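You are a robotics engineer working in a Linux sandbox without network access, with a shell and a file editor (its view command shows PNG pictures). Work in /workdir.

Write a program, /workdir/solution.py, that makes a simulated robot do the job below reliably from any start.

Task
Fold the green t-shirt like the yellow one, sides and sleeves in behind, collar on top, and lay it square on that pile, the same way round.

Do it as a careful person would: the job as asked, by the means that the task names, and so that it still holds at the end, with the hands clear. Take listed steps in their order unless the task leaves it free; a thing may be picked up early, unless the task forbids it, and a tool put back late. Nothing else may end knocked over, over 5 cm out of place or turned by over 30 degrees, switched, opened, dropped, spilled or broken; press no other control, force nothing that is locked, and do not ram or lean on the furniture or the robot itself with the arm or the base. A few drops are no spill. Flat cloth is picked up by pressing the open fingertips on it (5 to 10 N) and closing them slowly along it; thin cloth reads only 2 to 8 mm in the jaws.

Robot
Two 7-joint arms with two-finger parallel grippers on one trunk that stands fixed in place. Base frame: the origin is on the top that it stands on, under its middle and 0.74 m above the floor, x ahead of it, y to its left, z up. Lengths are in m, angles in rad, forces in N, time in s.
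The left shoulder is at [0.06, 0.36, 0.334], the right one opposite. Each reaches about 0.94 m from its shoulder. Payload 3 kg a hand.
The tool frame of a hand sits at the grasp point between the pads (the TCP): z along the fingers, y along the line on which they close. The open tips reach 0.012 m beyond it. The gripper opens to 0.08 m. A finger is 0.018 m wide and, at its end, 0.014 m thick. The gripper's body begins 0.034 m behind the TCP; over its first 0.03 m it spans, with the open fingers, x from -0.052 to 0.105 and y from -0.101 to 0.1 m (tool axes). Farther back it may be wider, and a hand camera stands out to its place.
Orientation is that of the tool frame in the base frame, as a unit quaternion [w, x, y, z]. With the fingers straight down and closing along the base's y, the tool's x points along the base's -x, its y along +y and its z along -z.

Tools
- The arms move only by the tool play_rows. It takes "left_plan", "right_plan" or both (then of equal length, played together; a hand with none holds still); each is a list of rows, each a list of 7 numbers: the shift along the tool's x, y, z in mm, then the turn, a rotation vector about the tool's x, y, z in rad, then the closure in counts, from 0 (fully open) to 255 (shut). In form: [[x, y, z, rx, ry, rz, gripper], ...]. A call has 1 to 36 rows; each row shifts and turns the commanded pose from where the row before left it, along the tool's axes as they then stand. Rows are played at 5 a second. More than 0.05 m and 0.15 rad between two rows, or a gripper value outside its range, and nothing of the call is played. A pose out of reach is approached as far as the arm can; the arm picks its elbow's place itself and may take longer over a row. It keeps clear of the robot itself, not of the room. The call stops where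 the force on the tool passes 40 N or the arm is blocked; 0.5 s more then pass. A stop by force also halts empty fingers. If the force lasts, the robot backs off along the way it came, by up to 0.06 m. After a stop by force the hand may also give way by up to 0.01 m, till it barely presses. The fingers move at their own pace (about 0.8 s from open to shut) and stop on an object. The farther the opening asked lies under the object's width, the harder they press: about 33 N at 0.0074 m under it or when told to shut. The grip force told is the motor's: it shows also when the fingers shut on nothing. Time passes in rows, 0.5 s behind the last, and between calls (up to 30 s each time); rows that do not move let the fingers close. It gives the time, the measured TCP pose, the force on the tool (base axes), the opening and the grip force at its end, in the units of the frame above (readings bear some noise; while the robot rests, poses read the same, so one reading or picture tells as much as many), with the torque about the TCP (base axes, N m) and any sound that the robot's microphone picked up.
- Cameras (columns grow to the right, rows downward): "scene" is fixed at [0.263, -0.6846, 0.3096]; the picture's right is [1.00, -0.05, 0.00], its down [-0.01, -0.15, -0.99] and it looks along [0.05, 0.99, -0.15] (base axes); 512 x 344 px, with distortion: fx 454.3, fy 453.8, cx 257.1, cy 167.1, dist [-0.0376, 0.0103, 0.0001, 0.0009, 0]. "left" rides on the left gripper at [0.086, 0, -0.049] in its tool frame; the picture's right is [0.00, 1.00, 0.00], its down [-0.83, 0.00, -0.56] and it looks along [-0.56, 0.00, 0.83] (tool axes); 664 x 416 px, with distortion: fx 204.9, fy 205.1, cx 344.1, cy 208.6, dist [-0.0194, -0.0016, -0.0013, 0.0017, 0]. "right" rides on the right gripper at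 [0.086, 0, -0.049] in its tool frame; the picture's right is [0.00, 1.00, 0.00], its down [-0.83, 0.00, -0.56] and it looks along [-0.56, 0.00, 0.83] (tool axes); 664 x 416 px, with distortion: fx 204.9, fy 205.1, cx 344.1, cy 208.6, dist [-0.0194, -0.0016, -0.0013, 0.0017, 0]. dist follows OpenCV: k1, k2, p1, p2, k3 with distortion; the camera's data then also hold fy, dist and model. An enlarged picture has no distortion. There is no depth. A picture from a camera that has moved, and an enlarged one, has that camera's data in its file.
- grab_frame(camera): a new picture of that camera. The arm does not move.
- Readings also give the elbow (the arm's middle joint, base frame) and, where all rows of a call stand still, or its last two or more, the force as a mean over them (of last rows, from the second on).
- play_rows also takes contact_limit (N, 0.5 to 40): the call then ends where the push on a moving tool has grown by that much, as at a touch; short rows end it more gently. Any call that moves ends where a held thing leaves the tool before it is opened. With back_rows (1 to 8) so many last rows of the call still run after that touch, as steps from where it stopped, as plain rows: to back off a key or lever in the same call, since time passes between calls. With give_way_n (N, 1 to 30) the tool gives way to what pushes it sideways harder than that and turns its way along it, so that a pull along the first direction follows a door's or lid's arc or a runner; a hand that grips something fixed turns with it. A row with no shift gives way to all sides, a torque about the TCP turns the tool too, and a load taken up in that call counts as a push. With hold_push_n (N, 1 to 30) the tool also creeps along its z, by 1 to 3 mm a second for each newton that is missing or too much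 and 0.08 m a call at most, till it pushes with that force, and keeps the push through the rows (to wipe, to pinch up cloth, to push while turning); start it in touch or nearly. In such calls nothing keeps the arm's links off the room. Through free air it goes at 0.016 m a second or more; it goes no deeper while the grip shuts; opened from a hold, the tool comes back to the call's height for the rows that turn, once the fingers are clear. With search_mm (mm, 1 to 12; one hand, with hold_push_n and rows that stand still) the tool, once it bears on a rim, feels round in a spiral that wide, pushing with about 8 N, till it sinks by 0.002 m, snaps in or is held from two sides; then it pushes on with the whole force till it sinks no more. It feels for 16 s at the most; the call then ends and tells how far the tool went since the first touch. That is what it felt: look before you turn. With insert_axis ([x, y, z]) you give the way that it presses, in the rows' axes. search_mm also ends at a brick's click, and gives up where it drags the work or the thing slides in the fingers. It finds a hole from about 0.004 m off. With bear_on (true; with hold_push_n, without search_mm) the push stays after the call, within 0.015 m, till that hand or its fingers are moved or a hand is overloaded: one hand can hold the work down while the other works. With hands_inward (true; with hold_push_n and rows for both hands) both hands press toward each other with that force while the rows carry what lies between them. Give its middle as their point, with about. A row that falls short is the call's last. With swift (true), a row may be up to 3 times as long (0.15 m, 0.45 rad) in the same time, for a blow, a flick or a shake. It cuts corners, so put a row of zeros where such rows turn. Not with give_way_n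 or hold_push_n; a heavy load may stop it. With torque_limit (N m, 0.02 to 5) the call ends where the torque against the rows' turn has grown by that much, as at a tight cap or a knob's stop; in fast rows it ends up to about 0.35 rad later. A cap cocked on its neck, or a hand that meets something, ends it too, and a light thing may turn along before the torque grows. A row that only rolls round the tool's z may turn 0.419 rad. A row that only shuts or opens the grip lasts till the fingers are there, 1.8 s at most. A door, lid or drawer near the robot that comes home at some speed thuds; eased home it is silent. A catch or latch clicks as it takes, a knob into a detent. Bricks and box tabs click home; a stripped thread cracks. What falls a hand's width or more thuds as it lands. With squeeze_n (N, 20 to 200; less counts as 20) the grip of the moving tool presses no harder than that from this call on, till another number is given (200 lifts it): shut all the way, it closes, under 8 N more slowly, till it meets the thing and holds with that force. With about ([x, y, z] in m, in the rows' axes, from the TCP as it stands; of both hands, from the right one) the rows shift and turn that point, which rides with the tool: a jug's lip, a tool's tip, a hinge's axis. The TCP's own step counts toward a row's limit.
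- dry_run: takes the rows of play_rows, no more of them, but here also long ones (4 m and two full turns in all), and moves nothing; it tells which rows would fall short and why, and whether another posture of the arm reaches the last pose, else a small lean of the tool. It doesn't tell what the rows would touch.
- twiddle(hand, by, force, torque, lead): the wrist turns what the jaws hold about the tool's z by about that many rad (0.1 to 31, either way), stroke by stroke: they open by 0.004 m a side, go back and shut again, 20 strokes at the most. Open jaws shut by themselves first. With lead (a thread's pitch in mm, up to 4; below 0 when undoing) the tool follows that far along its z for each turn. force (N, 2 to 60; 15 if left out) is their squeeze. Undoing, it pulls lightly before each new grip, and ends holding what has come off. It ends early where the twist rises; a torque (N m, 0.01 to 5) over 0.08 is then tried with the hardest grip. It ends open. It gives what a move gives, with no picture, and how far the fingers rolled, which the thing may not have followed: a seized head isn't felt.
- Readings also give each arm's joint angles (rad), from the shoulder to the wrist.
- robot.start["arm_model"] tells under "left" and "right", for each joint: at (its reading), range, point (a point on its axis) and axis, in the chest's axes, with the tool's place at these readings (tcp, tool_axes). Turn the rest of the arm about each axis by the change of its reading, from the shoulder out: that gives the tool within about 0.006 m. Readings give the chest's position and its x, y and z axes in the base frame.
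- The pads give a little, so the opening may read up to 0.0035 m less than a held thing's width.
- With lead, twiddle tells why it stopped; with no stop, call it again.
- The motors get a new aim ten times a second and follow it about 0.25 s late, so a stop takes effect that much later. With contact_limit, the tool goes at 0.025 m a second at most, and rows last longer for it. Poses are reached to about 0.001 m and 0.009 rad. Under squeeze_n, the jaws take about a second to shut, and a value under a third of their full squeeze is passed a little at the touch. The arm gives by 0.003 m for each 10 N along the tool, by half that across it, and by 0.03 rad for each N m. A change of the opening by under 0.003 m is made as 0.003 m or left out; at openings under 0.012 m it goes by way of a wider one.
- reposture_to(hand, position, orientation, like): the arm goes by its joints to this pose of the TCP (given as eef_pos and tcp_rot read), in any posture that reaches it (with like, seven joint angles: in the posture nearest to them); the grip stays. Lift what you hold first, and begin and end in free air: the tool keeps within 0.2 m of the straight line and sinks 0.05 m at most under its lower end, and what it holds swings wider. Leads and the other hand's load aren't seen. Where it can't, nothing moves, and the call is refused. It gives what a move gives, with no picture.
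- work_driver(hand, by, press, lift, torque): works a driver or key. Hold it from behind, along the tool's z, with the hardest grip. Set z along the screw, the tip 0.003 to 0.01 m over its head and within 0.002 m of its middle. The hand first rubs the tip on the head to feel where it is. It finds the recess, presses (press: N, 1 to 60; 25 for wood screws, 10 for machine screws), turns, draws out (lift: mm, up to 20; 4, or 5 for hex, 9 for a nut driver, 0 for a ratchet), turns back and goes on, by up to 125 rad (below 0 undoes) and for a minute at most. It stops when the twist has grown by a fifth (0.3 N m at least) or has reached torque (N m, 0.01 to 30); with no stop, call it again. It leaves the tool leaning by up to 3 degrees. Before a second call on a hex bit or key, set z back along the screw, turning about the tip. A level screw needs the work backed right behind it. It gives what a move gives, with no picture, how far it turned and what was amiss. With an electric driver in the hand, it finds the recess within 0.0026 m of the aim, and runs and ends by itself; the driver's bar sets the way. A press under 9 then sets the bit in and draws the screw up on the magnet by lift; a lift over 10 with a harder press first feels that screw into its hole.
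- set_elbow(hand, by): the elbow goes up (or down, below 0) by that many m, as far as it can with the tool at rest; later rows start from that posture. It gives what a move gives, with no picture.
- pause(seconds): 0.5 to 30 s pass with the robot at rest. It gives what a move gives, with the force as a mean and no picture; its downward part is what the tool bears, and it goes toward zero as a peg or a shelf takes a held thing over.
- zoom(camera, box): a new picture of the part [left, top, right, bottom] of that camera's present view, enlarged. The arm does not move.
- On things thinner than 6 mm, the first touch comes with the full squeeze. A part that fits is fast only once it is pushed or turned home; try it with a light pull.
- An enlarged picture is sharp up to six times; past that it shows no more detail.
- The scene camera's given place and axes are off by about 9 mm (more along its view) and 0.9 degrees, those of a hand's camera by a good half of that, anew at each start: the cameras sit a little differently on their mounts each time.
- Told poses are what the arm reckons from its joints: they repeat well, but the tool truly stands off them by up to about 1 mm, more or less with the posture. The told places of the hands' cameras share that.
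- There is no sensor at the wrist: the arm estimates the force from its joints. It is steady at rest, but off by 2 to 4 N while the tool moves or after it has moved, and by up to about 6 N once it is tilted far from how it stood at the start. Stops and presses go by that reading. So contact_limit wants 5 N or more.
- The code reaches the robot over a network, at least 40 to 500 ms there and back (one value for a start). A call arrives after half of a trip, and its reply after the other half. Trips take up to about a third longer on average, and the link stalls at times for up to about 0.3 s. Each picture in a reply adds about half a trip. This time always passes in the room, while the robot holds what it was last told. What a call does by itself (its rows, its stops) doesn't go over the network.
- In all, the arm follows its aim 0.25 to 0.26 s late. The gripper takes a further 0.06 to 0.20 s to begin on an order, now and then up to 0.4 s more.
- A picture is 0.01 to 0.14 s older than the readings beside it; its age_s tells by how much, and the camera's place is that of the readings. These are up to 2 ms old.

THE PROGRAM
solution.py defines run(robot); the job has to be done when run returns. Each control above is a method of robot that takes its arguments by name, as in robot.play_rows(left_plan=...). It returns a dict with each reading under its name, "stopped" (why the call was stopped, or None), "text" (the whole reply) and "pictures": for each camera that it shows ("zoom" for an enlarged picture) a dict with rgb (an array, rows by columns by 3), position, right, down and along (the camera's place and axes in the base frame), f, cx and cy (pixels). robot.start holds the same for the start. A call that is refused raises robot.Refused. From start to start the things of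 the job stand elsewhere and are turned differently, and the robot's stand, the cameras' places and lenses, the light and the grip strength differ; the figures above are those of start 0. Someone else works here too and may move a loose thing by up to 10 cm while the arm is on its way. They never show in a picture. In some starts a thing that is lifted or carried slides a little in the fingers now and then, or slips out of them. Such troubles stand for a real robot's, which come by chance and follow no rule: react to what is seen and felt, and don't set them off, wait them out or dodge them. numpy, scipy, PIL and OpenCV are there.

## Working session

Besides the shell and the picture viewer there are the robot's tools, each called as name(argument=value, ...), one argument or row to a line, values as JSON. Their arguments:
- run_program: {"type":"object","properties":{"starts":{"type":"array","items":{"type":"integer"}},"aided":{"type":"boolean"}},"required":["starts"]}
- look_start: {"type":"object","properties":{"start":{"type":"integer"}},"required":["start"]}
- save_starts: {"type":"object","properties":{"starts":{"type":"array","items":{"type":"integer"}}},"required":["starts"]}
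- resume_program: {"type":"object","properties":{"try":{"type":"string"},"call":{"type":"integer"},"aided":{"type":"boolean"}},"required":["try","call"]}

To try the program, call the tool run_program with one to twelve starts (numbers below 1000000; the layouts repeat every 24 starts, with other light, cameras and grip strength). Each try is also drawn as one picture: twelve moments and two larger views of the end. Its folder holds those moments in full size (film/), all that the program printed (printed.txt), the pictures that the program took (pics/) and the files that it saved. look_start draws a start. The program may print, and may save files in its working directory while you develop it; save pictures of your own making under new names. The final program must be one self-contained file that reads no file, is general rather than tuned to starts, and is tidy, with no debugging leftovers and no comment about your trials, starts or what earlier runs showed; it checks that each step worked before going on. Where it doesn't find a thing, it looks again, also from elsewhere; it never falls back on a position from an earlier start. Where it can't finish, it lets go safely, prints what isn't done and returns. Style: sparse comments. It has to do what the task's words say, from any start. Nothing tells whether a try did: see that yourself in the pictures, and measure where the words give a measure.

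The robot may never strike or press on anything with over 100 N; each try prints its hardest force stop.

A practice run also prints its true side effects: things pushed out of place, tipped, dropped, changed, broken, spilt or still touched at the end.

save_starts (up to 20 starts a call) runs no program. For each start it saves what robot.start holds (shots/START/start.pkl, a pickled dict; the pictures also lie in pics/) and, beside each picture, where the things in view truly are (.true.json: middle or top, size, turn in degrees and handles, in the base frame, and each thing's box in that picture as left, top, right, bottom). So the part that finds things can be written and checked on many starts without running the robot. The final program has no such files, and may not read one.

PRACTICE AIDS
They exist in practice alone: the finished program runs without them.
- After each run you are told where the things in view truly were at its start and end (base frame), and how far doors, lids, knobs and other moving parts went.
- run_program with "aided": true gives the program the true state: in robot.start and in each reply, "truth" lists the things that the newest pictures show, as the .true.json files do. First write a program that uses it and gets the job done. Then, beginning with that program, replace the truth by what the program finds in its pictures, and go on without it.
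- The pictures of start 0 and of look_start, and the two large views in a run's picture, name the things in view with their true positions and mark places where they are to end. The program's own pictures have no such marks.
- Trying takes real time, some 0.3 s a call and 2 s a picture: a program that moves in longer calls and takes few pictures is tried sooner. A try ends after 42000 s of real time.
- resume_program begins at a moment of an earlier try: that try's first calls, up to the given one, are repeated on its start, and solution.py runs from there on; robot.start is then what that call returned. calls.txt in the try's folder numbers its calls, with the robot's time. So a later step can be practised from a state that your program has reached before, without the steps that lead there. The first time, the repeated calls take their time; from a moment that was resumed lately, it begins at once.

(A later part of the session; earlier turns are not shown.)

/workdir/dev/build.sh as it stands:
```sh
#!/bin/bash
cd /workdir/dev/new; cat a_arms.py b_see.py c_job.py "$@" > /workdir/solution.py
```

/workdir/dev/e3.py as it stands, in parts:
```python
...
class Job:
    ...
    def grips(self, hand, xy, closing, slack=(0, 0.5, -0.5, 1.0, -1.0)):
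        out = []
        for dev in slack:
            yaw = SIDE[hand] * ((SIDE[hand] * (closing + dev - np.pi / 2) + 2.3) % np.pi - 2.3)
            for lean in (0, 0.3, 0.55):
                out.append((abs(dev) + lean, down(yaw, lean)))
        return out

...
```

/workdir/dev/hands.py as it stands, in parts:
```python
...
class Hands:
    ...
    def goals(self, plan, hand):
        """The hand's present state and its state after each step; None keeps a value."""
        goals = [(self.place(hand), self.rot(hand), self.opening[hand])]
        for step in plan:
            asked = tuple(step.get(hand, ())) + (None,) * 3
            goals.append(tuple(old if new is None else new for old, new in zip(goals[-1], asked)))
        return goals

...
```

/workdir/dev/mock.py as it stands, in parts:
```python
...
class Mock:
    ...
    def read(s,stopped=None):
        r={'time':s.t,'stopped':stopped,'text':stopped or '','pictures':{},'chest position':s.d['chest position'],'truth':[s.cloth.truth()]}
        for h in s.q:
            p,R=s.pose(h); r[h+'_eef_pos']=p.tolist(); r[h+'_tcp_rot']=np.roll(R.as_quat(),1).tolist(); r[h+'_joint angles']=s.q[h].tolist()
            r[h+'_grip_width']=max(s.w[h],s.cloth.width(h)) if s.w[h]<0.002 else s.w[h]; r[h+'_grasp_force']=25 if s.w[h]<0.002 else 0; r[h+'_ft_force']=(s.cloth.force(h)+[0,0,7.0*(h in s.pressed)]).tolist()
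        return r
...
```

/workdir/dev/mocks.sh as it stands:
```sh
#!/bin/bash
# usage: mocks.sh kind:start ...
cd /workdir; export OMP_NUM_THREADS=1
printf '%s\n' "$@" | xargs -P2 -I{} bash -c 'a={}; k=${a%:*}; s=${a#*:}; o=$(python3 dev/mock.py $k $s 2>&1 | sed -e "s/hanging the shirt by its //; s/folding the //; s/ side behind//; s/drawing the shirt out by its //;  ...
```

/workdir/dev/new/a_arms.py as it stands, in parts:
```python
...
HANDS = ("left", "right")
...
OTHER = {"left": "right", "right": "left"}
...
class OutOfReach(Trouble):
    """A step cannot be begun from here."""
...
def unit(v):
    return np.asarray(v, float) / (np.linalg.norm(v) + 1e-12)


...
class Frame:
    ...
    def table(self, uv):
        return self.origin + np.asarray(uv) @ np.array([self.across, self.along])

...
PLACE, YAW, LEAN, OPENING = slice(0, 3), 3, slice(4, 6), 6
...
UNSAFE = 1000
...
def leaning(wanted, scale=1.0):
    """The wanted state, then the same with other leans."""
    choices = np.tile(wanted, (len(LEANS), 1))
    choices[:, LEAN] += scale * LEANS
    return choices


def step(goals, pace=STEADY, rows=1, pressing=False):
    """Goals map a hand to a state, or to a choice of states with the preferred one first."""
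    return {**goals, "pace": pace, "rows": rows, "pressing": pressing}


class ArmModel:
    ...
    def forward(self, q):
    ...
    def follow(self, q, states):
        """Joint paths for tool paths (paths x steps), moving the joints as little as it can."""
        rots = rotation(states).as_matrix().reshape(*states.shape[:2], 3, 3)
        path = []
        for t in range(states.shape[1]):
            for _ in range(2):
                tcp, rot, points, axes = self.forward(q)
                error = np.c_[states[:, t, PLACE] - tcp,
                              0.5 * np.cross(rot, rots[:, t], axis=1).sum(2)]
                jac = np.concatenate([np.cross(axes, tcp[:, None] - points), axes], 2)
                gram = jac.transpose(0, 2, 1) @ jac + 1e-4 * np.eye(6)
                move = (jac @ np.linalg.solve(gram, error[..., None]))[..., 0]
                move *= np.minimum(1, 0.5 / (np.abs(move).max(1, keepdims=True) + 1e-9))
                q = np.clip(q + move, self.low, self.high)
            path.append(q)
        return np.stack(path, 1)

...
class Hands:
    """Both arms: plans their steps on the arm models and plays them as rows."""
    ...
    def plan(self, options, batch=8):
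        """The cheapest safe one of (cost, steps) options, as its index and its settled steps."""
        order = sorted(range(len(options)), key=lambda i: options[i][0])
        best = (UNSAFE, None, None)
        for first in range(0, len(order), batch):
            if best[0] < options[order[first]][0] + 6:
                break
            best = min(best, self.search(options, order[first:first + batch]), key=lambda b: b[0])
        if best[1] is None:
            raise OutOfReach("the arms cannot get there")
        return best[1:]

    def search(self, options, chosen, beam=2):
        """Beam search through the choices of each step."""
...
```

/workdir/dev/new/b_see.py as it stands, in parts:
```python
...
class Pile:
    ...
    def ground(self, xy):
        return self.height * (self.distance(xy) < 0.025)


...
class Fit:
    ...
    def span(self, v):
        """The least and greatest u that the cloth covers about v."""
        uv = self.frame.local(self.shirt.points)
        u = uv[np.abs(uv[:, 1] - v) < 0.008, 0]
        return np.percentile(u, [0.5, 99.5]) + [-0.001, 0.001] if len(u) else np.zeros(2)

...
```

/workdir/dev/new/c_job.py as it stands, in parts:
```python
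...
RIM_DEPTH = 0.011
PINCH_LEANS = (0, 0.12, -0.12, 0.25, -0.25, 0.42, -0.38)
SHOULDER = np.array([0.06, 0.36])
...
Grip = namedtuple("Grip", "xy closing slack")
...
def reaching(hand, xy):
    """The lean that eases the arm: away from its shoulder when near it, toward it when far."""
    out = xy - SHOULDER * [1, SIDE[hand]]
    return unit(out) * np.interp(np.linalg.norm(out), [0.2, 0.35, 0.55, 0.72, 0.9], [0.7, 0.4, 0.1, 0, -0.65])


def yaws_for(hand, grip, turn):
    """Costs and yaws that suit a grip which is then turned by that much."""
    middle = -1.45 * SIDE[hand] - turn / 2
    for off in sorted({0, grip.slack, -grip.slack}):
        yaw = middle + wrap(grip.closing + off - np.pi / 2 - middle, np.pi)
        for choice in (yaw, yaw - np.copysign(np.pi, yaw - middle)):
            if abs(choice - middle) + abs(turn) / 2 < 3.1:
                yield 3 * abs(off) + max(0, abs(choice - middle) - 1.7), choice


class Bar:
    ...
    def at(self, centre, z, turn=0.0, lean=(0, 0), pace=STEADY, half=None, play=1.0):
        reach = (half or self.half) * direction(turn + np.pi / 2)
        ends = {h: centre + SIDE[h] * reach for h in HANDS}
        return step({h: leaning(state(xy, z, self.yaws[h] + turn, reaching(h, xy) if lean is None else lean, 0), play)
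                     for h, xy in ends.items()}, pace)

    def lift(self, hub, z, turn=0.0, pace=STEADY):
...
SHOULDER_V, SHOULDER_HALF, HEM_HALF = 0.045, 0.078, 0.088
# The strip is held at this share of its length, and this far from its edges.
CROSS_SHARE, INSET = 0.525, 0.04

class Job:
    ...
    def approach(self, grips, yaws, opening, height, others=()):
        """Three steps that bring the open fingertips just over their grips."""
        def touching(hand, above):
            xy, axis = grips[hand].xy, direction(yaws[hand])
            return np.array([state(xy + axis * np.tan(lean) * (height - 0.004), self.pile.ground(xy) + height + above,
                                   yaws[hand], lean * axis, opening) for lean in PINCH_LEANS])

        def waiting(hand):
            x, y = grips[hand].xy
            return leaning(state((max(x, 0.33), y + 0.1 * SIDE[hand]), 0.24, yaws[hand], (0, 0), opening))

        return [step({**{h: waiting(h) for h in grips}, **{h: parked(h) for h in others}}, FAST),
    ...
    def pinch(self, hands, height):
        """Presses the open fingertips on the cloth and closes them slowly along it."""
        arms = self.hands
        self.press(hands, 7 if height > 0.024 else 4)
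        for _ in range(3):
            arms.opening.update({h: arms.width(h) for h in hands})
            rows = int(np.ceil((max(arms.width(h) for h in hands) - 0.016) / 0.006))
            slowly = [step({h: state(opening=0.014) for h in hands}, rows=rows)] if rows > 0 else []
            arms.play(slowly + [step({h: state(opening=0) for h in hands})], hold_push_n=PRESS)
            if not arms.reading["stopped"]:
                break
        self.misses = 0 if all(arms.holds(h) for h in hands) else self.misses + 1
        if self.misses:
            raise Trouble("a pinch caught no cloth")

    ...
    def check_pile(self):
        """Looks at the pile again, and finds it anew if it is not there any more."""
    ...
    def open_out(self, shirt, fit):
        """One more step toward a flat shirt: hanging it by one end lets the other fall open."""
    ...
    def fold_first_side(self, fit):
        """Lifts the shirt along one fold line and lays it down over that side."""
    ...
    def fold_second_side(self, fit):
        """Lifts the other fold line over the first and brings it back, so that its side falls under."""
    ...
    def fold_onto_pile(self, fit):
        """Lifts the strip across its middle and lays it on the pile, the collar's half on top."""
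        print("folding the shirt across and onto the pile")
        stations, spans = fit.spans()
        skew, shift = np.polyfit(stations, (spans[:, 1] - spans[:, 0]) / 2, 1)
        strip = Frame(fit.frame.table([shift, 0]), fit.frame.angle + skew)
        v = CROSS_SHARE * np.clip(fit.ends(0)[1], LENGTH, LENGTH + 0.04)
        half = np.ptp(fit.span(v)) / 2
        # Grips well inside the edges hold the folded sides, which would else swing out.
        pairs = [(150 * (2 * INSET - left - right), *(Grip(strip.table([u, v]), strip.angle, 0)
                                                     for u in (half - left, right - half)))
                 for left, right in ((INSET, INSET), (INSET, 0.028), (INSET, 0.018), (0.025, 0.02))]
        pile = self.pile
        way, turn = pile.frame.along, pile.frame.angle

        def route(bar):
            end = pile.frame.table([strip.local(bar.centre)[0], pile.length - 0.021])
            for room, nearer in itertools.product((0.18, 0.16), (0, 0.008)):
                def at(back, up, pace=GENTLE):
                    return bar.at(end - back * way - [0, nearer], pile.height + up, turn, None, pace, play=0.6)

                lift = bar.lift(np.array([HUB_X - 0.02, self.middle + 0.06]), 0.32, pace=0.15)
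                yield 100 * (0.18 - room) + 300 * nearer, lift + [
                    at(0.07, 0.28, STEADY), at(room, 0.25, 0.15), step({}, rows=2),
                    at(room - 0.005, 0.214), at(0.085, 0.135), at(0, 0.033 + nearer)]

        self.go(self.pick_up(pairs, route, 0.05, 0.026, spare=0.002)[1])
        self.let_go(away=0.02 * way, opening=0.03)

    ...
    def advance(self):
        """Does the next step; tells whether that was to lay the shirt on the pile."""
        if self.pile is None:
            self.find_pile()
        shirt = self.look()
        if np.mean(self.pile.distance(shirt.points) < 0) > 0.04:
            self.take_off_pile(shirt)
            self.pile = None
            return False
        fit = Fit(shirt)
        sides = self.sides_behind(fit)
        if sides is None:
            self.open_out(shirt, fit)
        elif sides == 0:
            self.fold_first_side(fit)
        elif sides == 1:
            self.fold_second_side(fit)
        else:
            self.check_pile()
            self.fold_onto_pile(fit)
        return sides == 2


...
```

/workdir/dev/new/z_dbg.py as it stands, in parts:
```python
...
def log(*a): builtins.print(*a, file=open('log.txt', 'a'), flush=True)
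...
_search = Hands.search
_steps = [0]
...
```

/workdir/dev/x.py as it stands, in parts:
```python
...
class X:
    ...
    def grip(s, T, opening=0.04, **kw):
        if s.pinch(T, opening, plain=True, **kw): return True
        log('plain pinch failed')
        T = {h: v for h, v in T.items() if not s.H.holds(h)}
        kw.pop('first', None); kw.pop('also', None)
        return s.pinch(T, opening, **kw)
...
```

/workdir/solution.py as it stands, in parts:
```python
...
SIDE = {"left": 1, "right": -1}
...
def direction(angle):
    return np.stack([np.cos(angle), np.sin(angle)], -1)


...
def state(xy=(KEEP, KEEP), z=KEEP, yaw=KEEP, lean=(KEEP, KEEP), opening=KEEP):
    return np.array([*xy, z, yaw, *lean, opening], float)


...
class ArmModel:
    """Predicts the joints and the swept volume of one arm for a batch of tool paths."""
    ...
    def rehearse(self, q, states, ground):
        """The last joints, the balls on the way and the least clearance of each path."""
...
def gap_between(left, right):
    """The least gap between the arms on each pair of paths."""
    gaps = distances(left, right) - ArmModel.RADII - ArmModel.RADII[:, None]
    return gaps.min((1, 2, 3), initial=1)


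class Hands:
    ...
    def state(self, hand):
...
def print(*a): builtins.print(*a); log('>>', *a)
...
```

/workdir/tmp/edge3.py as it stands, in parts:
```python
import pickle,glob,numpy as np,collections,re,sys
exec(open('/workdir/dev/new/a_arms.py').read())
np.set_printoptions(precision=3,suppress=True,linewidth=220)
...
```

View /workdir/tmp/a.png

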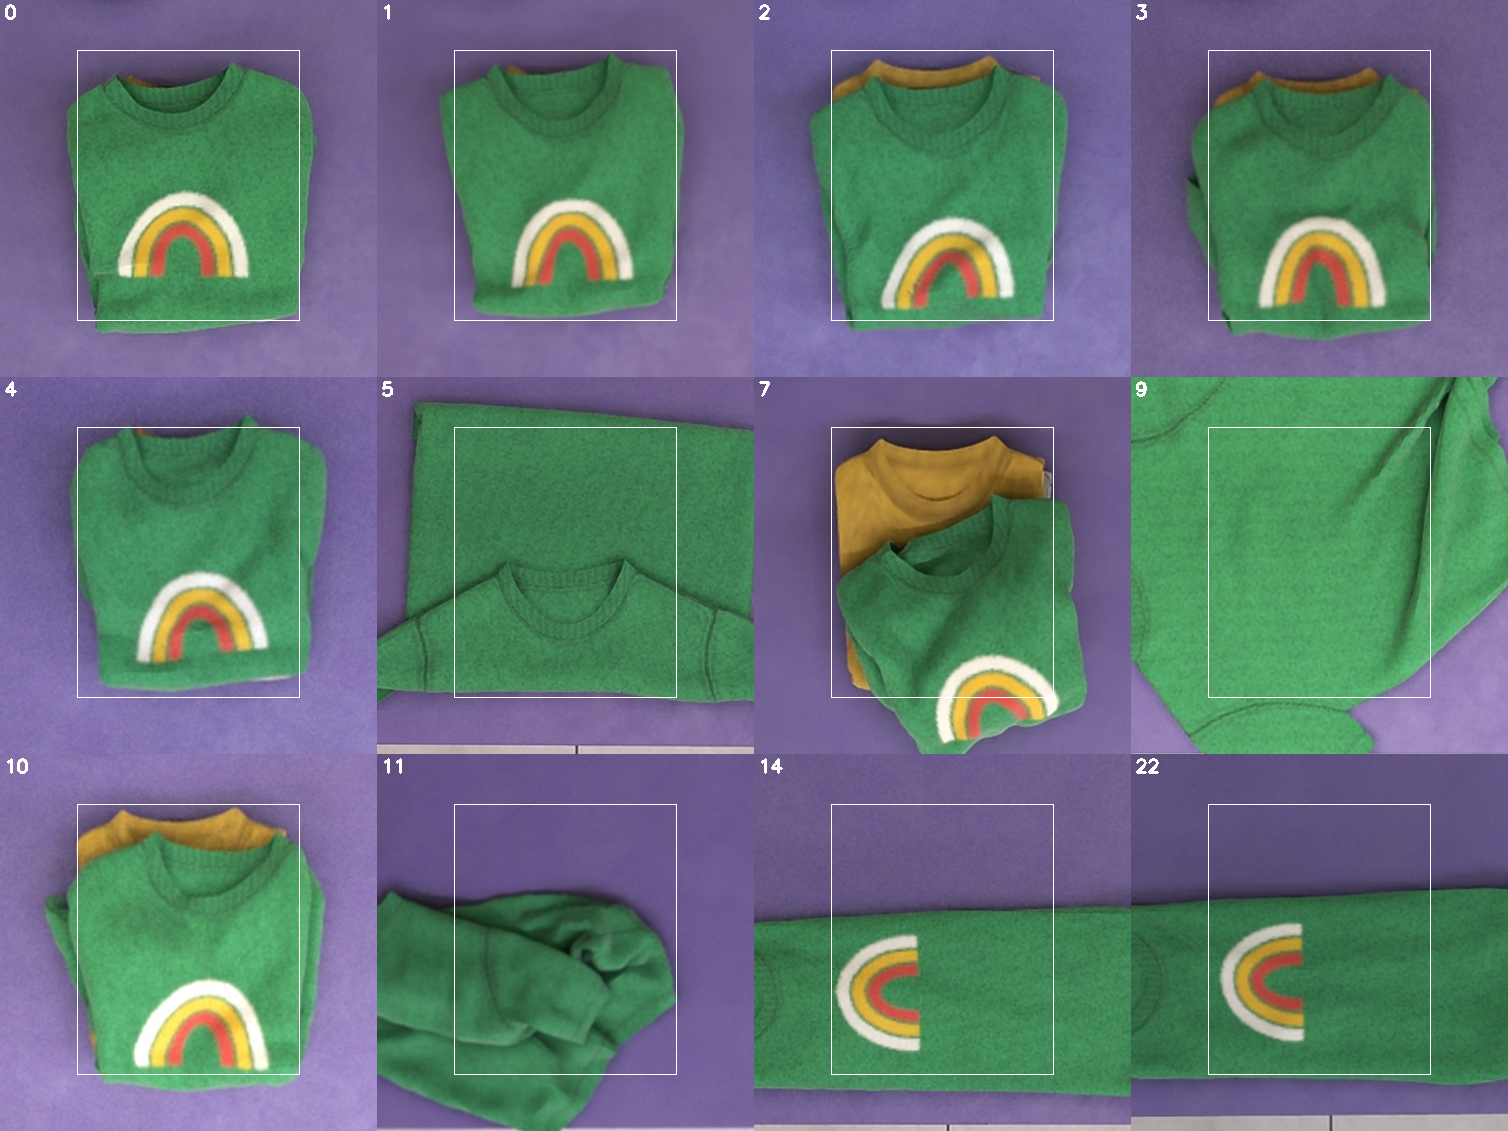

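```bash
cd /workdir; cat > tmp/gap2.py <<'E'
import sys,pickle,numpy as np,importlib.util,os,itertools
os.chdir('/workdir/tmp')
sp=importlib.util.spec_from_file_location('sol','/workdir/solution.py'); S=importlib.util.module_from_spec(sp); sp.loader.exec_module(S)
d=pickle.load(open('/workdir/shots/1/start.pkl','rb'))
M={h:S.ArmModel(d['arm_model'][h],np.array(d['chest position']),S.SIDE[h]) for h in S.HANDS}
print(M['left'].low,M['left'].high)
def poses(h,sts):
    m=M[h]; s0=S.state(m.tcp[:2],m.tcp[2],0,(0,0),0)
    way=np.stack([np.linspace(s0,st,14) for st in sts])
    q,b,mg=m.rehearse(np.tile(m.zero,(len(sts),1)),way,lambda xy:0.0)
    q,b,mg=m.rehearse(q,np.array(sts)[:,None],lambda xy:0.0)
    return q,b,mg
LE=(0,0.12,0.25,0.33,0.42)
for cx,cy,rot in ((0.41,0,0),(0.41,0.06,0),(0.41,-0.06,0),(0.36,0,0),(0.38,0,0.3),(0.38,0,0.6)):
 c=np.array([cx,cy]); ax=S.direction(rot)
 for sk in (0,0.25,0.5):
  out=[]
  for sep in (0.08,0.09,0.1,0.11,0.12):
    r={}
    for h in S.HANDS:
        o=S.SIDE[h]*ax; os_=S.SIDE[h]*S.direction(rot+sk)
        yaw=(-np.pi if h=='left' else 0)+rot+sk
        r[h]=poses(h,[S.state(c+o*sep/2,0.017,yaw,l*os_,0) for l in LE])
    a,b=np.indices((len(LE),)*2).reshape(2,-1)
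    g=S.gap_between(r['left'][1][a],r['right'][1][b]); sc=np.minimum.reduce([g,r['left'][2][a,:6].min(1),r['right'][2][b,:6].min(1)]); k=sc.argmax()
    out.append('%.2f: %.3f g%.3f (%.2f %.2f) q6r %.2f'%(sep,sc[k],g[k],LE[a[k]],LE[b[k]],r['right'][0][b[k],5]))
  print(cx,cy,rot,'skew',sk,' | '.join(out))
print(r['left'][2][:,6])
E
python3 tmp/gap2.py
```

```text
[-2.862 -1.728 -2.862  0.105 -2.862 -0.576 -3.648] [2.862 1.728 2.862 3.037 2.862 3.124 2.077]
0.41 0 0 skew 0 0.08: -0.000 g-0.000 (0.42 0.25) q6r 0.10 | 0.09: 0.010 g0.010 (0.42 0.25) q6r 0.10 | 0.10: 0.020 g0.020 (0.42 0.25) q6r 0.10 | 0.11: 0.022 g0.030 (0.42 0.25) q6r 0.10 | 0.12: 0.019 g0.020 (0.33 0.25) q6r 0.11
0.41 0 0 skew 0.25 0.08: 0.007 g0.007 (0.42 0.33) q6r -0.14 | 0.09: 0.017 g0.017 (0.42 0.33) q6r -0.14 | 0.10: 0.020 g0.020 (0.42 0.25) q6r -0.03 | 0.11: 0.030 g0.030 (0.42 0.25) q6r -0.03 | 0.12: 0.039 g0.039 (0.42 0.25) q6r -0.03
0.41 0 0 skew 0.5 0.08: 0.013 g0.016 (0.42 0.42) q6r -0.42 | 0.09: 0.020 g0.020 (0.42 0.33) q6r -0.27 | 0.10: 0.027 g0.029 (0.42 0.33) q6r -0.28 | 0.11: 0.026 g0.038 (0.42 0.33) q6r -0.29 | 0.12: 0.033 g0.033 (0.42 0.25) q6r -0.14
0.41 0.06 0 skew 0 0.08: 0.007 g0.007 (0.42 0.33) q6r 0.21 | 0.09: 0.012 g0.014 (0.42 0.33) q6r 0.21 | 0.10: 0.020 g0.020 (0.42 0.25) q6r 0.21 | 0.11: 0.030 g0.030 (0.42 0.25) q6r 0.21 | 0.12: 0.029 g0.040 (0.42 0.25) q6r 0.21
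0.41 0.06 0 skew 0.25 0.08: 0.007 g0.007 (0.42 0.33) q6r 0.04 | 0.09: 0.017 g0.017 (0.42 0.33) q6r 0.04 | 0.10: 0.027 g0.027 (0.42 0.33) q6r 0.05 | 0.11: 0.031 g0.031 (0.42 0.25) q6r 0.10 | 0.12: 0.041 g0.041 (0.42 0.25) q6r 0.10
0.41 0.06 0 skew 0.5 0.08: 0.016 g0.016 (0.42 0.42) q6r -0.28 | 0.09: 0.026 g0.026 (0.42 0.42) q6r -0.28 | 0.10: 0.029 g0.029 (0.42 0.33) q6r -0.13 | 0.11: 0.039 g0.039 (0.42 0.33) q6r -0.13 | 0.12: 0.041 g0.049 (0.42 0.33) q6r -0.13
0.41 -0.06 0 skew 0 0.08: -0.000 g-0.000 (0.42 0.25) q6r -0.03 | 0.09: 0.010 g0.010 (0.42 0.25) q6r -0.02 | 0.10: 0.007 g0.017 (0.42 0.25) q6r -0.02 | 0.11: 0.007 g0.007 (0.42 0.12) q6r 0.04 | 0.12: 0.017 g0.017 (0.42 0.12) q6r 0.04
0.41 -0.06 0 skew 0.25 0.08: 0.007 g0.007 (0.42 0.33) q6r -0.42 | 0.09: 0.011 g0.011 (0.42 0.25) q6r -0.19 | 0.10: 0.021 g0.021 (0.42 0.25) q6r -0.20 | 0.11: 0.030 g0.030 (0.42 0.25) q6r -0.21 | 0.12: 0.032 g0.039 (0.42 0.25) q6r -0.23
0.41 -0.06 0 skew 0.5 0.08: 0.010 g0.010 (0.42 0.33) q6r -0.38 | 0.09: 0.015 g0.020 (0.42 0.33) q6r -0.39 | 0.10: 0.016 g0.016 (0.42 0.25) q6r -0.26 | 0.11: 0.024 g0.024 (0.42 0.25) q6r -0.27 | 0.12: 0.027 g0.033 (0.42 0.25) q6r -0.27
0.36 0 0 skew 0 0.08: -0.007 g-0.007 (0.42 0.25) q6r 0.13 | 0.09: -0.002 g-0.002 (0.42 0.25) q6r 0.14 | 0.10: -0.001 g0.003 (0.42 0.25) q6r 0.14 | 0.11: 0.006 g0.006 (0.42 0.12) q6r 0.12 | 0.12: 0.016 g0.016 (0.42 0.12) q6r 0.12
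0.36 0 0 skew 0.25 0.08: 0.001 g0.001 (0.42 0.25) q6r -0.02 | 0.09: 0.006 g0.006 (0.42 0.25) q6r -0.02 | 0.10: 0.009 g0.009 (0.42 0.25) q6r -0.01 | 0.11: 0.012 g0.013 (0.42 0.25) q6r -0.00 | 0.12: 0.015 g0.015 (0.42 0.12) q6r 0.07
0.36 0 0 skew 0.5 0.08: 0.010 g0.010 (0.42 0.33) q6r -0.35 | 0.09: 0.018 g0.020 (0.42 0.33) q6r -0.36 | 0.10: 0.017 g0.029 (0.42 0.33) q6r -0.38 | 0.11: 0.024 g0.024 (0.42 0.25) q6r -0.19 | 0.12: 0.033 g0.033 (0.42 0.25) q6r -0.20
0.38 0 0.3 skew 0 0.08: 0.004 g0.007 (0.42 0.33) q6r -0.33 | 0.09: 0.010 g0.010 (0.42 0.25) q6r -0.10 | 0.10: 0.020 g0.020 (0.42 0.25) q6r -0.11 | 0.11: 0.030 g0.030 (0.42 0.25) q6r -0.11 | 0.12: 0.027 g0.040 (0.42 0.25) q6r -0.12
0.38 0 0.3 skew 0.25 0.08: 0.007 g0.007 (0.42 0.33) q6r -0.34 | 0.09: 0.017 g0.017 (0.42 0.33) q6r -0.35 | 0.10: 0.021 g0.021 (0.42 0.25) q6r -0.21 | 0.11: 0.030 g0.030 (0.42 0.25) q6r -0.22 | 0.12: 0.032 g0.039 (0.42 0.25) q6r -0.23
0.38 0 0.3 skew 0.5 0.08: 0.010 g0.010 (0.42 0.33) q6r -0.36 | 0.09: 0.018 g0.020 (0.42 0.33) q6r -0.36 | 0.10: 0.017 g0.029 (0.42 0.33) q6r -0.37 | 0.11: 0.024 g0.024 (0.42 0.25) q6r -0.25 | 0.12: 0.029 g0.033 (0.42 0.25) q6r -0.25
0.38 0 0.6 skew 0 0.08: 0.007 g0.007 (0.42 0.33) q6r -0.36 | 0.09: 0.017 g0.017 (0.42 0.33) q6r -0.37 | 0.10: 0.020 g0.020 (0.42 0.25) q6r -0.24 | 0.11: 0.030 g0.030 (0.42 0.25) q6r -0.25 | 0.12: 0.028 g0.040 (0.42 0.25) q6r -0.26
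0.38 0 0.6 skew 0.25 0.08: 0.007 g0.007 (0.42 0.33) q6r -0.37 | 0.09: 0.017 g0.017 (0.42 0.33) q6r -0.38 | 0.10: 0.021 g0.021 (0.42 0.25) q6r -0.25 | 0.11: 0.028 g0.031 (0.42 0.25) q6r -0.26 | 0.12: 0.027 g0.040 (0.42 0.25) q6r -0.27
0.38 0 0.6 skew 0.5 0.08: 0.010 g0.010 (0.42 0.33) q6r -0.35 | 0.09: 0.019 g0.020 (0.42 0.33) q6r -0.36 | 0.10: 0.017 g0.018 (0.33 0.33) q6r -0.37 | 0.11: 0.024 g0.024 (0.42 0.25) q6r -0.25 | 0.12: 0.029 g0.033 (0.42 0.25) q6r -0.26
[0.034 0.034 0.034 0.03  0.01 ]
```

```bash
cd /workdir; cat >> dev/new/z_dbg.py <<'E'
_reh = ArmModel.rehearse; _last = {}
def rehearse(s, *a):
    out = _reh(s, *a); m = out[2]; k = m.min(1).argmax(); _last[s.side] = 'm%d=%.3f q=%s' % (m[k].argmin(), m[k].min(), np.round(out[0][k], 1)); return out
ArmModel.rehearse = rehearse
def search(s, *a, **kw):
    _steps[0] = 0; out = _search(s, *a, **kw); s._best.append(out[0] + _steps[0] * (out[1] is None))
    if out[1] is None: log('    failed at', _steps[0], _last)
    return out
Hands.search = search
E
dev/build.sh z_dbg.py; dev/mocks.sh far:11 near:0; grep -m3 "failed at" runs/m_start11/log.txt; grep -B12 -m1 "failed at" runs/m_start11/log.txt | cut -c1-250;  grep -E "fit |>>" runs/m_start0/log.txt | cut -c1-200
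```

```text
== far:11: first;second;setback: the arms cannot get there;second;setback: the arms cannot get there;second;setback: the arms cannot get there;second;setback: the arms cannot get there;second;setback: the arms cannot get there;second;setback: the arms cannot get there;second;setback: the arms cannot get there;second;setback: the arms cannot get there;second;setback: the arms cannot get there;second;setback: the arms cannot get there;second;setback: the arms cannot get there;second;setback: the arms cannot get there;not done: the shirt is not folded and not on the pile;start 11 sim 47 real 11 ;
  find_pile [0.323 0.334] a -0.001 h 0.046 size 0.236 0.198 err [-0.008 -0.     0.018] front 0.518
   infeasible:      12 plan 4 options  best ['1005.0']; repos 0
== near:0: first;second;tips;top;hem;top;hem;top;hem;tips;top;not done: the shirt is not folded and not on the pile;start 0 sim 353 real 50 ;
  find_pile [0.321 0.435] a -0.001 h 0.046 size 0.234 0.196 err [ 0.001 -0.001  0.012] front 0.516
   infeasible:  repos 3
    failed at 5.0 {1: 'm0=0.048 q=[ 0.6  0.2 -0.1  2.2 -0.1  1.2 -0.9]', -1: 'm0=-0.009 q=[ 0.4 -0.   0.1  2.7  0.9  0.2 -2. ]'}
    failed at 5.0 {1: 'm0=0.048 q=[ 0.6  0.2 -0.1  2.2 -0.1  1.2 -0.9]', -1: 'm0=-0.009 q=[ 0.4 -0.   0.1  2.7  0.9  0.2 -2. ]'}
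    failed at 5.0 {1: 'm0=0.048 q=[ 0.6  0.2 -0.1  2.2 -0.1  1.2 -0.9]', -1: 'm0=-0.009 q=[ 0.4 -0.   0.1  2.7  0.9  0.2 -2. ]'}
  t=20.8 real=3 play n=17 l:[0.159 0.088 0.02 ] w=0.0398 F=[0. 0. 0.] q=[0.67 0.28 0.45 2.82 0.75 0.37 0.33] r:[0.486 0.073 0.02 ] w=0.0398 F=[0. 0. 0.] q=[ 0.55  0.76  0.22  1.81  0.03  0.77 -2.39]
  t=23.4 real=3 play n=4 hold l:[0.157 0.088 0.015] w=0.0398 F=[0. 0. 7.] q=[0.67 0.3  0.46 2.82 0.76 0.35 0.32] r:[0.484 0.073 0.015] w=0.0398 F=[0. 0. 7.] q=[ 0.55  0.77  0.22  1.81  0.03  0.76 -2.39]
  t=26.2 real=3 play n=5 hold l:[0.157 0.088 0.015] w=0.0040 F=[0.  1.8 7. ] q=[0.67 0.3  0.46 2.82 0.76 0.35 0.32] r:[0.484 0.073 0.015] w=0.0040 F=[0.  1.8 7. ] q=[ 0.55  0.77  0.22  1.81  0.03  0.76 -2.39]
  t=34.0 real=5 play n=35 l:[0.333 0.143 0.158] w=0.0040 F=[0.  7.8 0. ] q=[ 0.71 -0.07 -0.04  2.62  0.01  0.96 -0.91] r:[ 0.333 -0.194  0.158] w=0.0040 F=[0.  7.8 0. ] q=[ 0.25 -0.01  0.26  2.56  0.08  1.18 -1.12]
  t=36.2 real=5 play n=7 l:[0.483 0.143 0.026] w=0.0040 F=[0.  5.3 0. ] q=[ 0.53  0.5  -0.07  2.25  0.26  0.68 -1.34] r:[ 0.483 -0.194  0.026] w=0.0040 F=[0.  5.3 0. ] q=[ 0.17  0.47  0.16  2.32  0.04  0.64 -1.27]
  t=37.8 real=5 play n=4 l:[0.498 0.143 0.076] w=0.0220 F=[0. 0. 0.] q=[ 0.53  0.41 -0.1   2.22  0.23  0.8  -1.32] r:[ 0.498 -0.194  0.076] w=0.0220 F=[0. 0. 0.] q=[ 0.16  0.37  0.17  2.29  0.05  0.77 -1.28]
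  plan 5 options cpu 0.1 best ['0.0']
    chose 0 base 0.0 leans l0.6,0.0 r0.2,0.0 |  |
  t=40.0 real=6 play n=7 l:[ 0.394 -0.065  0.461] w=0.0800 F=[0. 0. 0.] q=[ 0.81  0.22 -0.08  1.46  0.42  1.91  0.78] r:[ 0.46 -0.49  0.33] w=0.0220 F=[0. 0. 0.] q=[-0.15 -0.24 -0.13  2.3  -0.1   1.32 -0.63]
pic 5 top {'own_corners': [[0.419, 0.164, 0.002], [0.242, 0.167, 0.002], [0.198, -0.125, 0.002], [0.331, -0.108, 0.002]], 'neck': [0.411, -0.224, 0.002], 'lies_open': 0, 'corners': None, 'top_z': None}
  fit A0.094 p0.96 q0.87 t0.65 s0.49 h0.64 c0.95 [ 0.41  -0.234] 1.59 len 0.402 spans [71 72 72 72 74 72 77 77] [186 211 211 193 156 157 158 158]
>> folding the second side behind
    failed at 5.0 {1: 'm0=0.048 q=[ 0.6  0.2 -0.1  2.2 -0.1  1.2 -0.9]', -1: 'm0=-0.009 q=[ 0.4 -0.   0.1  2.7  0.9  0.2 -2. ]'}
  fit A0.118 p0.94 q0.93 t0.98 s0.75 h0.00 c0.92 [ 0.113 -0.   ] 0.00 len 0.365 spans [178 218 218 202 152 152 152 150] [181 223 217 201 155 155 153 153]
>> folding the first side behind
  fit A0.083 p0.96 q0.71 t0.71 s0.36 h0.00 c0.66 [ 0.401 -0.186] 1.58 len 0.350 spans [74 76 75 75 76 78 78 78] [179 215 208 194 156 155 155 155]
>> folding the second side behind
  fit A0.055 p0.94 q0.53 t0.63 s0.00 h0.00 c0.81 [ 0.402 -0.181] 1.57 len 0.343 spans [74 74 74 74 74 74 75 75] [79 81 83 85 89 91 95 98]
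>> drawing the shirt out by its tips
  fit A0.074 p0.00 q0.35 t0.94 s0.31 h0.02 c0.00 [ 0.32  -0.166] 0.94 len 0.240 spans [138 130 116  99  82  67  54  34] [177 196 216 232 229 219 210 202]
>> hanging the shirt by its top
  fit A0.090 p0.00 q0.44 t0.01 s0.69 h0.76 c0.00 [ 0.06  -0.051] 0.12 len 0.416 spans [128 142 111 124 130 139 146 153] [-82 194 179 154 155 155 154 153]
>> hanging the shirt by its hem
  fit A0.097 p0.93 q0.63 t0.21 s0.71 h0.00 c0.23 [ 0.554 -0.04 ] -3.11 len 0.367 spans [165 161 155 146 147 148 151 152] [138 169 180 181 150 149 150 149]
>> hanging the shirt by its top
  fit A0.089 p0.00 q0.55 t0.00 s0.86 h0.97 c0.00 [0.043 0.01 ] -0.10 len 0.415 spans [  0 142 162 154 152 151 150 149] [  0 155 154 151 149 150 151 151]
>> hanging the shirt by its hem
  fit A0.104 p0.93 q0.61 t0.20 s0.70 h0.00 c0.47 [0.534 0.004] -2.78 len 0.374 spans [182 181 154 170 183 198 211 152] [115 133 173 167 161 120 107  97]
>> hanging the shirt by its top
  fit A0.081 p0.00 q0.55 t0.00 s0.87 h0.94 c0.00 [ 0.036 -0.001] -0.06 len 0.414 spans [  0 147 162 152 153 153 152 152] [  0 164 171 147 147 148 151 151]
>> hanging the shirt by its hem
  fit A0.095 p0.92 q0.51 t0.02 s0.56 h0.00 c0.36 [ 0.546 -0.053] -3.13 len 0.372 spans [169 209 197 186 148 149 151 151] [ 42 148 155 155 143 142 144 144]
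>> drawing the shirt out by its tips
  fit A0.054 p0.37 q0.26 t0.31 s0.34 h0.09 c0.00 [ 0.34  -0.189] 0.99 len 0.189 spans [88 68 53 41 26 14  1 -9] [135 159 183 199 195 187 182 175]
>> hanging the shirt by its top
>> not done: the shirt is not folded and not on the pile
```

```bash
cd /workdir; python3 - <<'E'
import re
p='dev/new/a_arms.py'; s=open(p).read()
s=s.replace("""            for _ in range(2):
                tcp, rot, points, axes = self.forward(q)
                error = np.c_[states[:, t, PLACE] - tcp,
                              0.5 * np.cross(rot, rots[:, t], axis=1).sum(2)]
""","""            for _ in range(3):
                tcp, rot, points, axes = self.forward(q)
                error = np.c_[states[:, t, PLACE] - tcp,
                              0.5 * np.cross(rot, rots[:, t], axis=1).sum(2)]
""")
s=s.replace("""        order = sorted(range(len(options)), key=lambda i: options[i][0])
        best = (UNSAFE, None, None)
        for first in range(0, len(order), batch):
            if best[0] < options[order[first]][0] + 6:
                break
            best = min(best, self.search(options, order[first:first + batch]), key=lambda b: b[0])
        if best[1] is None:
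            raise OutOfReach("the arms cannot get there")
        return best[1:]

    def search(self, options, chosen, beam=2):""","""        order = sorted(range(len(options)), key=lambda i: options[i][0])
        best = (UNSAFE, None, None)
        for beam, first in itertools.product((2, 6), range(0, len(order), batch)):
            if best[0] > options[order[first]][0] + 6:
                best = min(best, self.search(options, order[first:first + batch], beam), key=lambda b: b[0])
        if best[1] is None:
            raise OutOfReach("the arms cannot get there")
        return best[1:]

    def search(self, options, chosen, beam):""")
open(p,'w').write(s)
p='dev/new/c_job.py'; s=open(p).read()
s=s.replace("PINCH_LEANS = (0, 0.12, -0.12, 0.25, -0.25, 0.42, -0.38)","PINCH_LEANS = np.array([0, 0.12, -0.12, 0.25, -0.25, 0.33, -0.33, 0.42, -0.38])")
s=s.replace('''def yaws_for(hand''','''def splay(apart):
    """The lean that takes a wrist away from the other hand when that one is close."""
    return unit(apart) * np.interp(np.linalg.norm(apart), [0.11, 0.2], [0.33, 0])


def yaws_for(hand''')
s=s.replace('''        reach = (half or self.half) * direction(turn + np.pi / 2)
        ends = {h: centre + SIDE[h] * reach for h in HANDS}
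        return step({h: leaning(state(xy, z, self.yaws[h] + turn, reaching(h, xy) if lean is None else lean, 0), play)
                     for h, xy in ends.items()}, pace)
''','''        goals = {}
        for hand in HANDS:
            out = SIDE[hand] * (half or self.half) * direction(turn + np.pi / 2)
            eased = reaching(hand, centre + out) @ direction(turn) * direction(turn)
            wanted = splay(2 * out) + (eased if lean is None else lean)
            goals[hand] = leaning(state(centre + out, z, self.yaws[hand] + turn, wanted, 0), play)
        return step(goals, pace)
''')
s=s.replace('''        def touching(hand, above):
            xy, axis = grips[hand].xy, direction(yaws[hand])
            return np.array([state(xy + axis * np.tan(lean) * (height - 0.004), self.pile.ground(xy) + height + above,
                                   yaws[hand], lean * axis, opening) for lean in PINCH_LEANS])

        def waiting(hand):
            x, y = grips[hand].xy
            return leaning(state((max(x, 0.33), y + 0.1 * SIDE[hand]), 0.24, yaws[hand], (0, 0), opening))
''','''        away = {h: splay(grip.xy - grips.get(OTHER[h], grip).xy) for h, grip in grips.items()}

        def touching(hand, above):
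            xy, axis = grips[hand].xy, direction(yaws[hand])
            z = self.pile.ground(xy) + height + above
            return np.array([state(xy + axis * np.tan(lean) * (height - 0.004), z, yaws[hand], lean * axis, opening)
                             for lean in sorted(PINCH_LEANS, key=lambda lean: abs(lean - away[hand] @ axis))])

        def waiting(hand):
            x, y = grips[hand].xy + 0.1 * away[hand]
            return leaning(state((max(x, 0.33), y + 0.1 * SIDE[hand]), 0.24, yaws[hand], away[hand], opening))
''')
s=s.replace('''# The strip is held at this share of its length, and this far from its edges.
CROSS_SHARE, INSET = 0.525, 0.04''','''# The strip is held at this share of its length, and this far from its middle line.
CROSS_SHARE, CROSS_U = 0.525, 0.052''')
s=s.replace('''        half = np.ptp(fit.span(v)) / 2
''','')
s=s.replace('''        pairs = [(150 * (2 * INSET - left - right), *(Grip(strip.table([u, v]), strip.angle, 0)
                                                     for u in (half - left, right - half)))
                 for left, right in ((INSET, INSET), (INSET, 0.028), (INSET, 0.018), (0.025, 0.02))]
''','''        pairs = [(400 * (left + right), *(Grip(strip.table([u, v]), strip.angle, 0)
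                                          for u in (CROSS_U + left, -CROSS_U - right)))
                 for left, right in ((0, 0), (0.008, 0.008), (0, 0.017), (0.014, 0.017))]
''')
s=s.replace('''        if sides is None:
            self.open_out(shirt, fit)
        elif sides == 0:
            self.fold_first_side(fit)
        elif sides == 1:
            self.fold_second_side(fit)
        else:
            self.check_pile()
            self.fold_onto_pile(fit)
        return sides == 2
''','''        if sides is not None:
            try:
                (self.fold_first_side, self.fold_second_side, self.fold_onto_pile)[sides](fit)
                return sides == 2
            except OutOfReach as trouble:
                print(trouble)
        self.open_out(shirt, fit)
        return False
''')
s=s.replace('''        print("folding the shirt across and onto the pile")
''','''        print("folding the shirt across and onto the pile")
        self.check_pile()
''')
open(p,'w').write(s)
E
dev/build.sh z_dbg.py; dev/mocks.sh far:11 near:9 far:1 far:7 near:7 near:14; for s in 11 9 1 7 14; do grep -A6 "across and onto" runs/m_start$s/log.txt | grep -E "plan|chose|failed" | cut -c1-330; done
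```

```text
== far:11: first;second;pile;edges [ 0.002 -0.024 -0.006  0.002] size [-0.004 -0.022] collar 0.001 0.00 3;not done: it is not square on the pile; its collar is not in the middle on top;start 11 sim 90 real 17 ;
  find_pile [0.323 0.334] a -0.001 h 0.046 size 0.236 0.198 err [-0.008 -0.     0.018] front 0.518
   infeasible:  repos 1
== near:9: first;second;pile;edges [-0.01  -0.019  0.01   0.006] size [-0.    -0.013] collar -0.003 0.00 3;not done: its collar is not in the middle on top;start 9 sim 90 real 19 ;
  find_pile [0.321 0.335] a 0.001 h 0.046 size 0.224 0.188 err [-0.001  0.004 -0.006] front 0.516
   infeasible:  repos 1
== far:1: first;second;pile;edges [ 0.008 -0.027 -0.002 -0.002] size [ 0.006 -0.029] collar -0.004 0.69 0;not done: it is not square on the pile; it is not the size of the others;start 1 sim 91 real 17 ;
  find_pile [0.321 0.434] a -0.001 h 0.046 size 0.232 0.196 err [-0.004 -0.001  0.009] front 0.516
   infeasible:  repos 1
== far:7: first;second;pile;Traceback (most recent call last):;File "/workdir/dev/mock.py", line 104, in <module>;m=Mock(S,start,cloth); t=time.time(); S.run(m); print('start',start,'sim %.0f real %.0f'%(m.t,time.time()-t),cloth.report() if hasattr(cloth,'report') else '');~~~~~^^^;File "/workdir/solution.py", line 1360, in run;_run(Spy(robot));~~~~^^^^^^^^^^^^;File "/workdir/solution.py", line 1282, in run;if job.advance():;~~~~~~~~~~~^^;File "/workdir/solution.py", line 1268, in advance;(self.fold_first_side, self.fold_second_side, self.fold_onto_pile)[sides](fit);~~~~~~~~~~~~~~~~~~~~~~~~~~~~~~~~~~~~~
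   infeasible:  repos 
== near:7: first;second;pile;edges [ 0.01  -0.027 -0.004  0.006] size [ 0.006 -0.021] collar 0.001 0.00 0;not done: it is not square on the pile; its collar is not in the middle on top;start 7 sim 96 real 16 ;
  find_pile [0.322 0.535] a 0.001 h 0.046 size 0.228 0.194 err [-0.001 -0.001  0.003] front 0.520
   infeasible:  repos 2
== near:14: first;second;pile;edges [-0.014 -0.022  0.005  0.004] size [-0.009 -0.018] collar -0.001 0.00 2;not done: its collar is not in the middle on top;start 14 sim 92 real 16 ;
  find_pile [0.322 0.435] a -0.000 h 0.046 size 0.227 0.190 err [ 0.005 -0.003 -0.008] front 0.520
   infeasible:  repos 1
  plan 5 options cpu 0.0 best ['0.0']
    chose 0 base 0.0 leans l0.6,0.0 |  |
  plan 32 options cpu 0.5 best ['3.0']
    chose 0 base 0.0 leans l-0.1,-0.0 r0.3,0.0 | l-0.2,-0.0 r0.4,0.0 | l-0.1,-0.0 r0.4,0.0 | l-0.3,-0.0 r0.6,0.0 | l-0.3,0.2 r0.5,-0.2 | l0.0,0.5 r0.2,-0.3 | l0.4,0.3 r0.2,-0.3 | l0.7,0.3 r0.0,-0.3 |  | l0.8,0.3 r0.0,-0.3 | l0.7,0.3 r0.0,-0.3 | l0.4,0.5 r-0.0,-0.3 |
  plan 5 options cpu 0.0 best ['0.0']
    chose 0 base 0.0 leans l0.6,0.0 |  |
    failed at 3.0 {1: 'm0=0.050 q=[ 0.8  0.6 -0.1  2.   0.3  0.7 -2.7]', -1: 'm1=0.046 q=[-0.2  0.7  0.8  2.3 -0.4  0.7  1. ]'}
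    failed at 3.0 {1: 'm0=0.050 q=[ 0.9  0.6 -0.1  2.   0.4  0.7 -2.7]', -1: 'm1=0.046 q=[-0.2  0.7  0.8  2.3 -0.4  0.7  1. ]'}
  plan 5 options cpu 0.0 best ['0.0']
    chose 0 base 0.0 leans l0.6,0.0 |  |
    failed at 3.0 {1: 'm1=0.049 q=[-0.2  0.8  0.9  2.3 -0.5  0.7  1.1]', -1: 'm0=0.050 q=[ 0.8  0.6 -0.1  2.   0.3  0.7 -2.7]'}
    failed at 3.0 {1: 'm1=0.049 q=[-0.2  0.8  0.9  2.3 -0.5  0.7  1.1]', -1: 'm0=0.050 q=[ 0.8  0.6 -0.1  2.1  0.3  0.7 -2.7]'}
  plan 5 options cpu 0.1 best ['0.0']
    chose 0 base 0.0 leans l0.6,0.0 |  |
  plan 32 options cpu 0.6 best ['5.1']
    chose 1 base 2.4 leans l0.2,-0.0 r0.3,-0.2 | l-0.3,-0.0 r0.4,0.0 | l-0.4,-0.0 r0.3,0.0 | l-0.3,-0.2 r0.3,0.0 | l-0.3,-0.0 r0.5,-0.2 | l0.0,0.3 r0.5,-0.5 | l0.2,0.3 r0.1,-0.6 | l0.3,0.3 r0.2,-0.5 |  | l0.3,0.3 r0.2,-0.5 | l0.3,0.3 r0.1,-0.5 | l0.3,0.3 r-0.4,-0.6 |
  plan 5 options cpu 0.0 best ['0.0']
    chose 0 base 0.0 leans l0.6,0.0 |  |
    failed at 3.0 {1: 'm0=0.050 q=[ 0.9  0.6 -0.2  2.   0.4  0.7 -2.8]', -1: 'm0=0.050 q=[ 0.1  0.6  0.7  2.4 -0.7  0.4  1.3]'}
    failed at 3.0 {1: 'm0=0.050 q=[ 0.9  0.6 -0.2  2.   0.4  0.7 -2.8]', -1: 'm0=0.050 q=[ 0.1  0.6  0.7  2.4 -0.7  0.4  1.3]'}grep: runs/m_start7/log.txt: No such file or directory
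grep: runs/m_start7/log.txt: No such file or directory
grep: runs/m_start7/log.txt: No such file or directory
```

```bash
cd /workdir; dev/mocks.sh far:7 near:22; for s in 9 1 7 22; do echo == $s; grep -A12 "across and onto" runs/m_start$s/log.txt | grep -E "plan [0-9][0-9]|chose .* base [0-9.]* leans.{100}|failed" | cut -c1-330; done
```

```text
== far:7: first;second;pile;edges [-0.002 -0.029 -0.016  0.006] size [-0.018 -0.023] collar 0.002 0.00 10;not done: it is not square on the pile; its collar is not in the middle on top;start 7 sim 91 real 17 ;
  find_pile [0.322 0.535] a 0.001 h 0.046 size 0.228 0.194 err [-0.001 -0.001  0.003] front 0.520
   infeasible:  repos 0
== near:22: first;second;pile;edges [ 0.012 -0.024  0.014  0.004] size [ 0.026 -0.02 ] collar -0.006 0.83 13;not done: it is not square on the pile; it is not the size of the others;start 22 sim 95 real 19 ;
  find_pile [0.321 0.435] a 0.000 h 0.046 size 0.226 0.190 err [ 0.006  0.007 -0.005] front 0.518
   infeasible:  repos 2
== 9
    failed at 3.0 {1: 'm0=0.050 q=[ 0.8  0.6 -0.1  2.   0.3  0.7 -2.7]', -1: 'm1=0.046 q=[-0.2  0.7  0.8  2.3 -0.4  0.7  1. ]'}
    failed at 3.0 {1: 'm0=0.050 q=[ 0.9  0.6 -0.1  2.   0.4  0.7 -2.7]', -1: 'm1=0.046 q=[-0.2  0.7  0.8  2.3 -0.4  0.7  1. ]'}
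  plan 32 options cpu 2.4 best ['1003.0', '12.5', '1003.0', '11.1']
    chose 8 base 6.4 leans l0.5,-0.0 r0.2,0.0 | l0.4,-0.0 r-0.1,0.0 | l0.4,-0.0 r-0.1,0.0 | l0.5,-0.0 r-0.3,0.0 | l0.5,0.2 r-0.2,-0.2 | l0.2,0.3 r-0.0,-0.3 | l0.5,0.3 r0.0,-0.3 | l0.7,0.3 r0.0,-0.3 |  | l0.8,0.3 r0.0,-0.3 | l0.6,0.3 r0.0,-0.3 | l0.4,0.3 r-0.0,-0.3 |
== 1
    failed at 3.0 {1: 'm1=0.049 q=[-0.2  0.8  0.9  2.3 -0.5  0.7  1.1]', -1: 'm0=0.050 q=[ 0.8  0.6 -0.1  2.   0.3  0.7 -2.7]'}
    failed at 3.0 {1: 'm1=0.049 q=[-0.2  0.8  0.9  2.3 -0.5  0.7  1.1]', -1: 'm0=0.050 q=[ 0.8  0.6 -0.1  2.1  0.3  0.7 -2.7]'}
  plan 32 options cpu 0.9 best ['1003.0', '11.6', '1003.0']
    chose 16 base 6.8 leans l0.2,-0.0 r0.3,0.0 | l-0.2,-0.0 r0.4,0.0 | l-0.1,-0.0 r0.4,0.0 | l-0.3,-0.0 r0.5,0.0 | l0.0,0.2 r0.5,-0.2 | l0.0,0.5 r0.2,-0.3 | l0.3,0.4 r0.1,-0.3 | l0.5,0.4 r0.1,-0.3 |  | l0.5,0.3 r0.1,-0.3 | l0.5,0.3 r-0.1,-0.3 | l0.3,0.3 r-0.1,-0.3 |
== 7
  plan 32 options cpu 1.5 best ['6.7', '6.7']
    chose 1 base 2.4 leans l0.6,-0.0 r0.2,0.0 | l0.4,-0.0 r-0.2,0.0 | l0.4,-0.0 r-0.2,0.0 | l0.6,-0.0 r-0.1,0.0 | l0.5,0.2 r-0.3,-0.2 | l0.2,0.3 r-0.2,-0.3 | l0.3,0.3 r-0.2,-0.5 | l0.3,0.3 r0.2,-0.5 |  | l0.3,0.3 r0.3,-0.5 | l0.3,0.3 r0.3,-0.6 | l0.3,0.3 r-0.4,-0.6 |
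== 22
    failed at 3.0 {1: 'm0=0.050 q=[-0.2  0.8  0.8  2.3 -0.4  0.7  1.1]', -1: 'm0=0.050 q=[ 0.7  0.6  0.1  2.1  0.2  0.7 -2.6]'}
    failed at 12.0 {1: 'm2=-0.006 q=[-1.9  1.6  1.5  2.5 -1.6  1.7 -1. ]', -1: 'm0=0.050 q=[ 1.1  1.   0.   1.4  0.1  0.4 -0.5]'}
    failed at 12.0 {1: 'm2=-0.004 q=[-1.9  1.6  1.5  2.6 -1.6  1.7 -0.9]', -1: 'm0=0.050 q=[ 1.1  0.9  0.   1.4  0.2  0.4 -0.6]'}
    failed at 3.0 {1: 'm0=0.050 q=[-0.2  0.8  0.8  2.3 -0.4  0.7  1.1]', -1: 'm0=0.050 q=[ 0.7  0.6  0.1  2.1  0.2  0.7 -2.6]'}
    failed at 12.0 {1: 'm2=-0.006 q=[-1.5  1.4  1.4  2.1 -1.1  2.  -1. ]', -1: 'm0=0.050 q=[ 1.   1.   0.1  1.5  0.3  0.2 -0.8]'}
  plan 32 options cpu 3.8 best ['1003.0', '1012.0', '1012.0', '14.2', '1003.0', '1012.0']
    chose 24 base 12.4 leans l0.0,-0.0 r0.2,0.0 | l-0.4,-0.0 r0.2,0.0 | l-0.3,-0.0 r0.2,0.0 | l-0.5,-0.0 r0.2,0.0 | l-0.2,-0.1 r0.4,-0.1 | l-0.2,0.2 r0.2,-0.2 | l0.6,0.1 r0.1,-0.4 | l0.7,0.2 r0.1,-0.2 |  | l0.5,0.2 r0.1,-0.2 | l0.4,0.2 r-0.1,-0.2 | l0.3,0.2 r-0.1,-0.2 |
```

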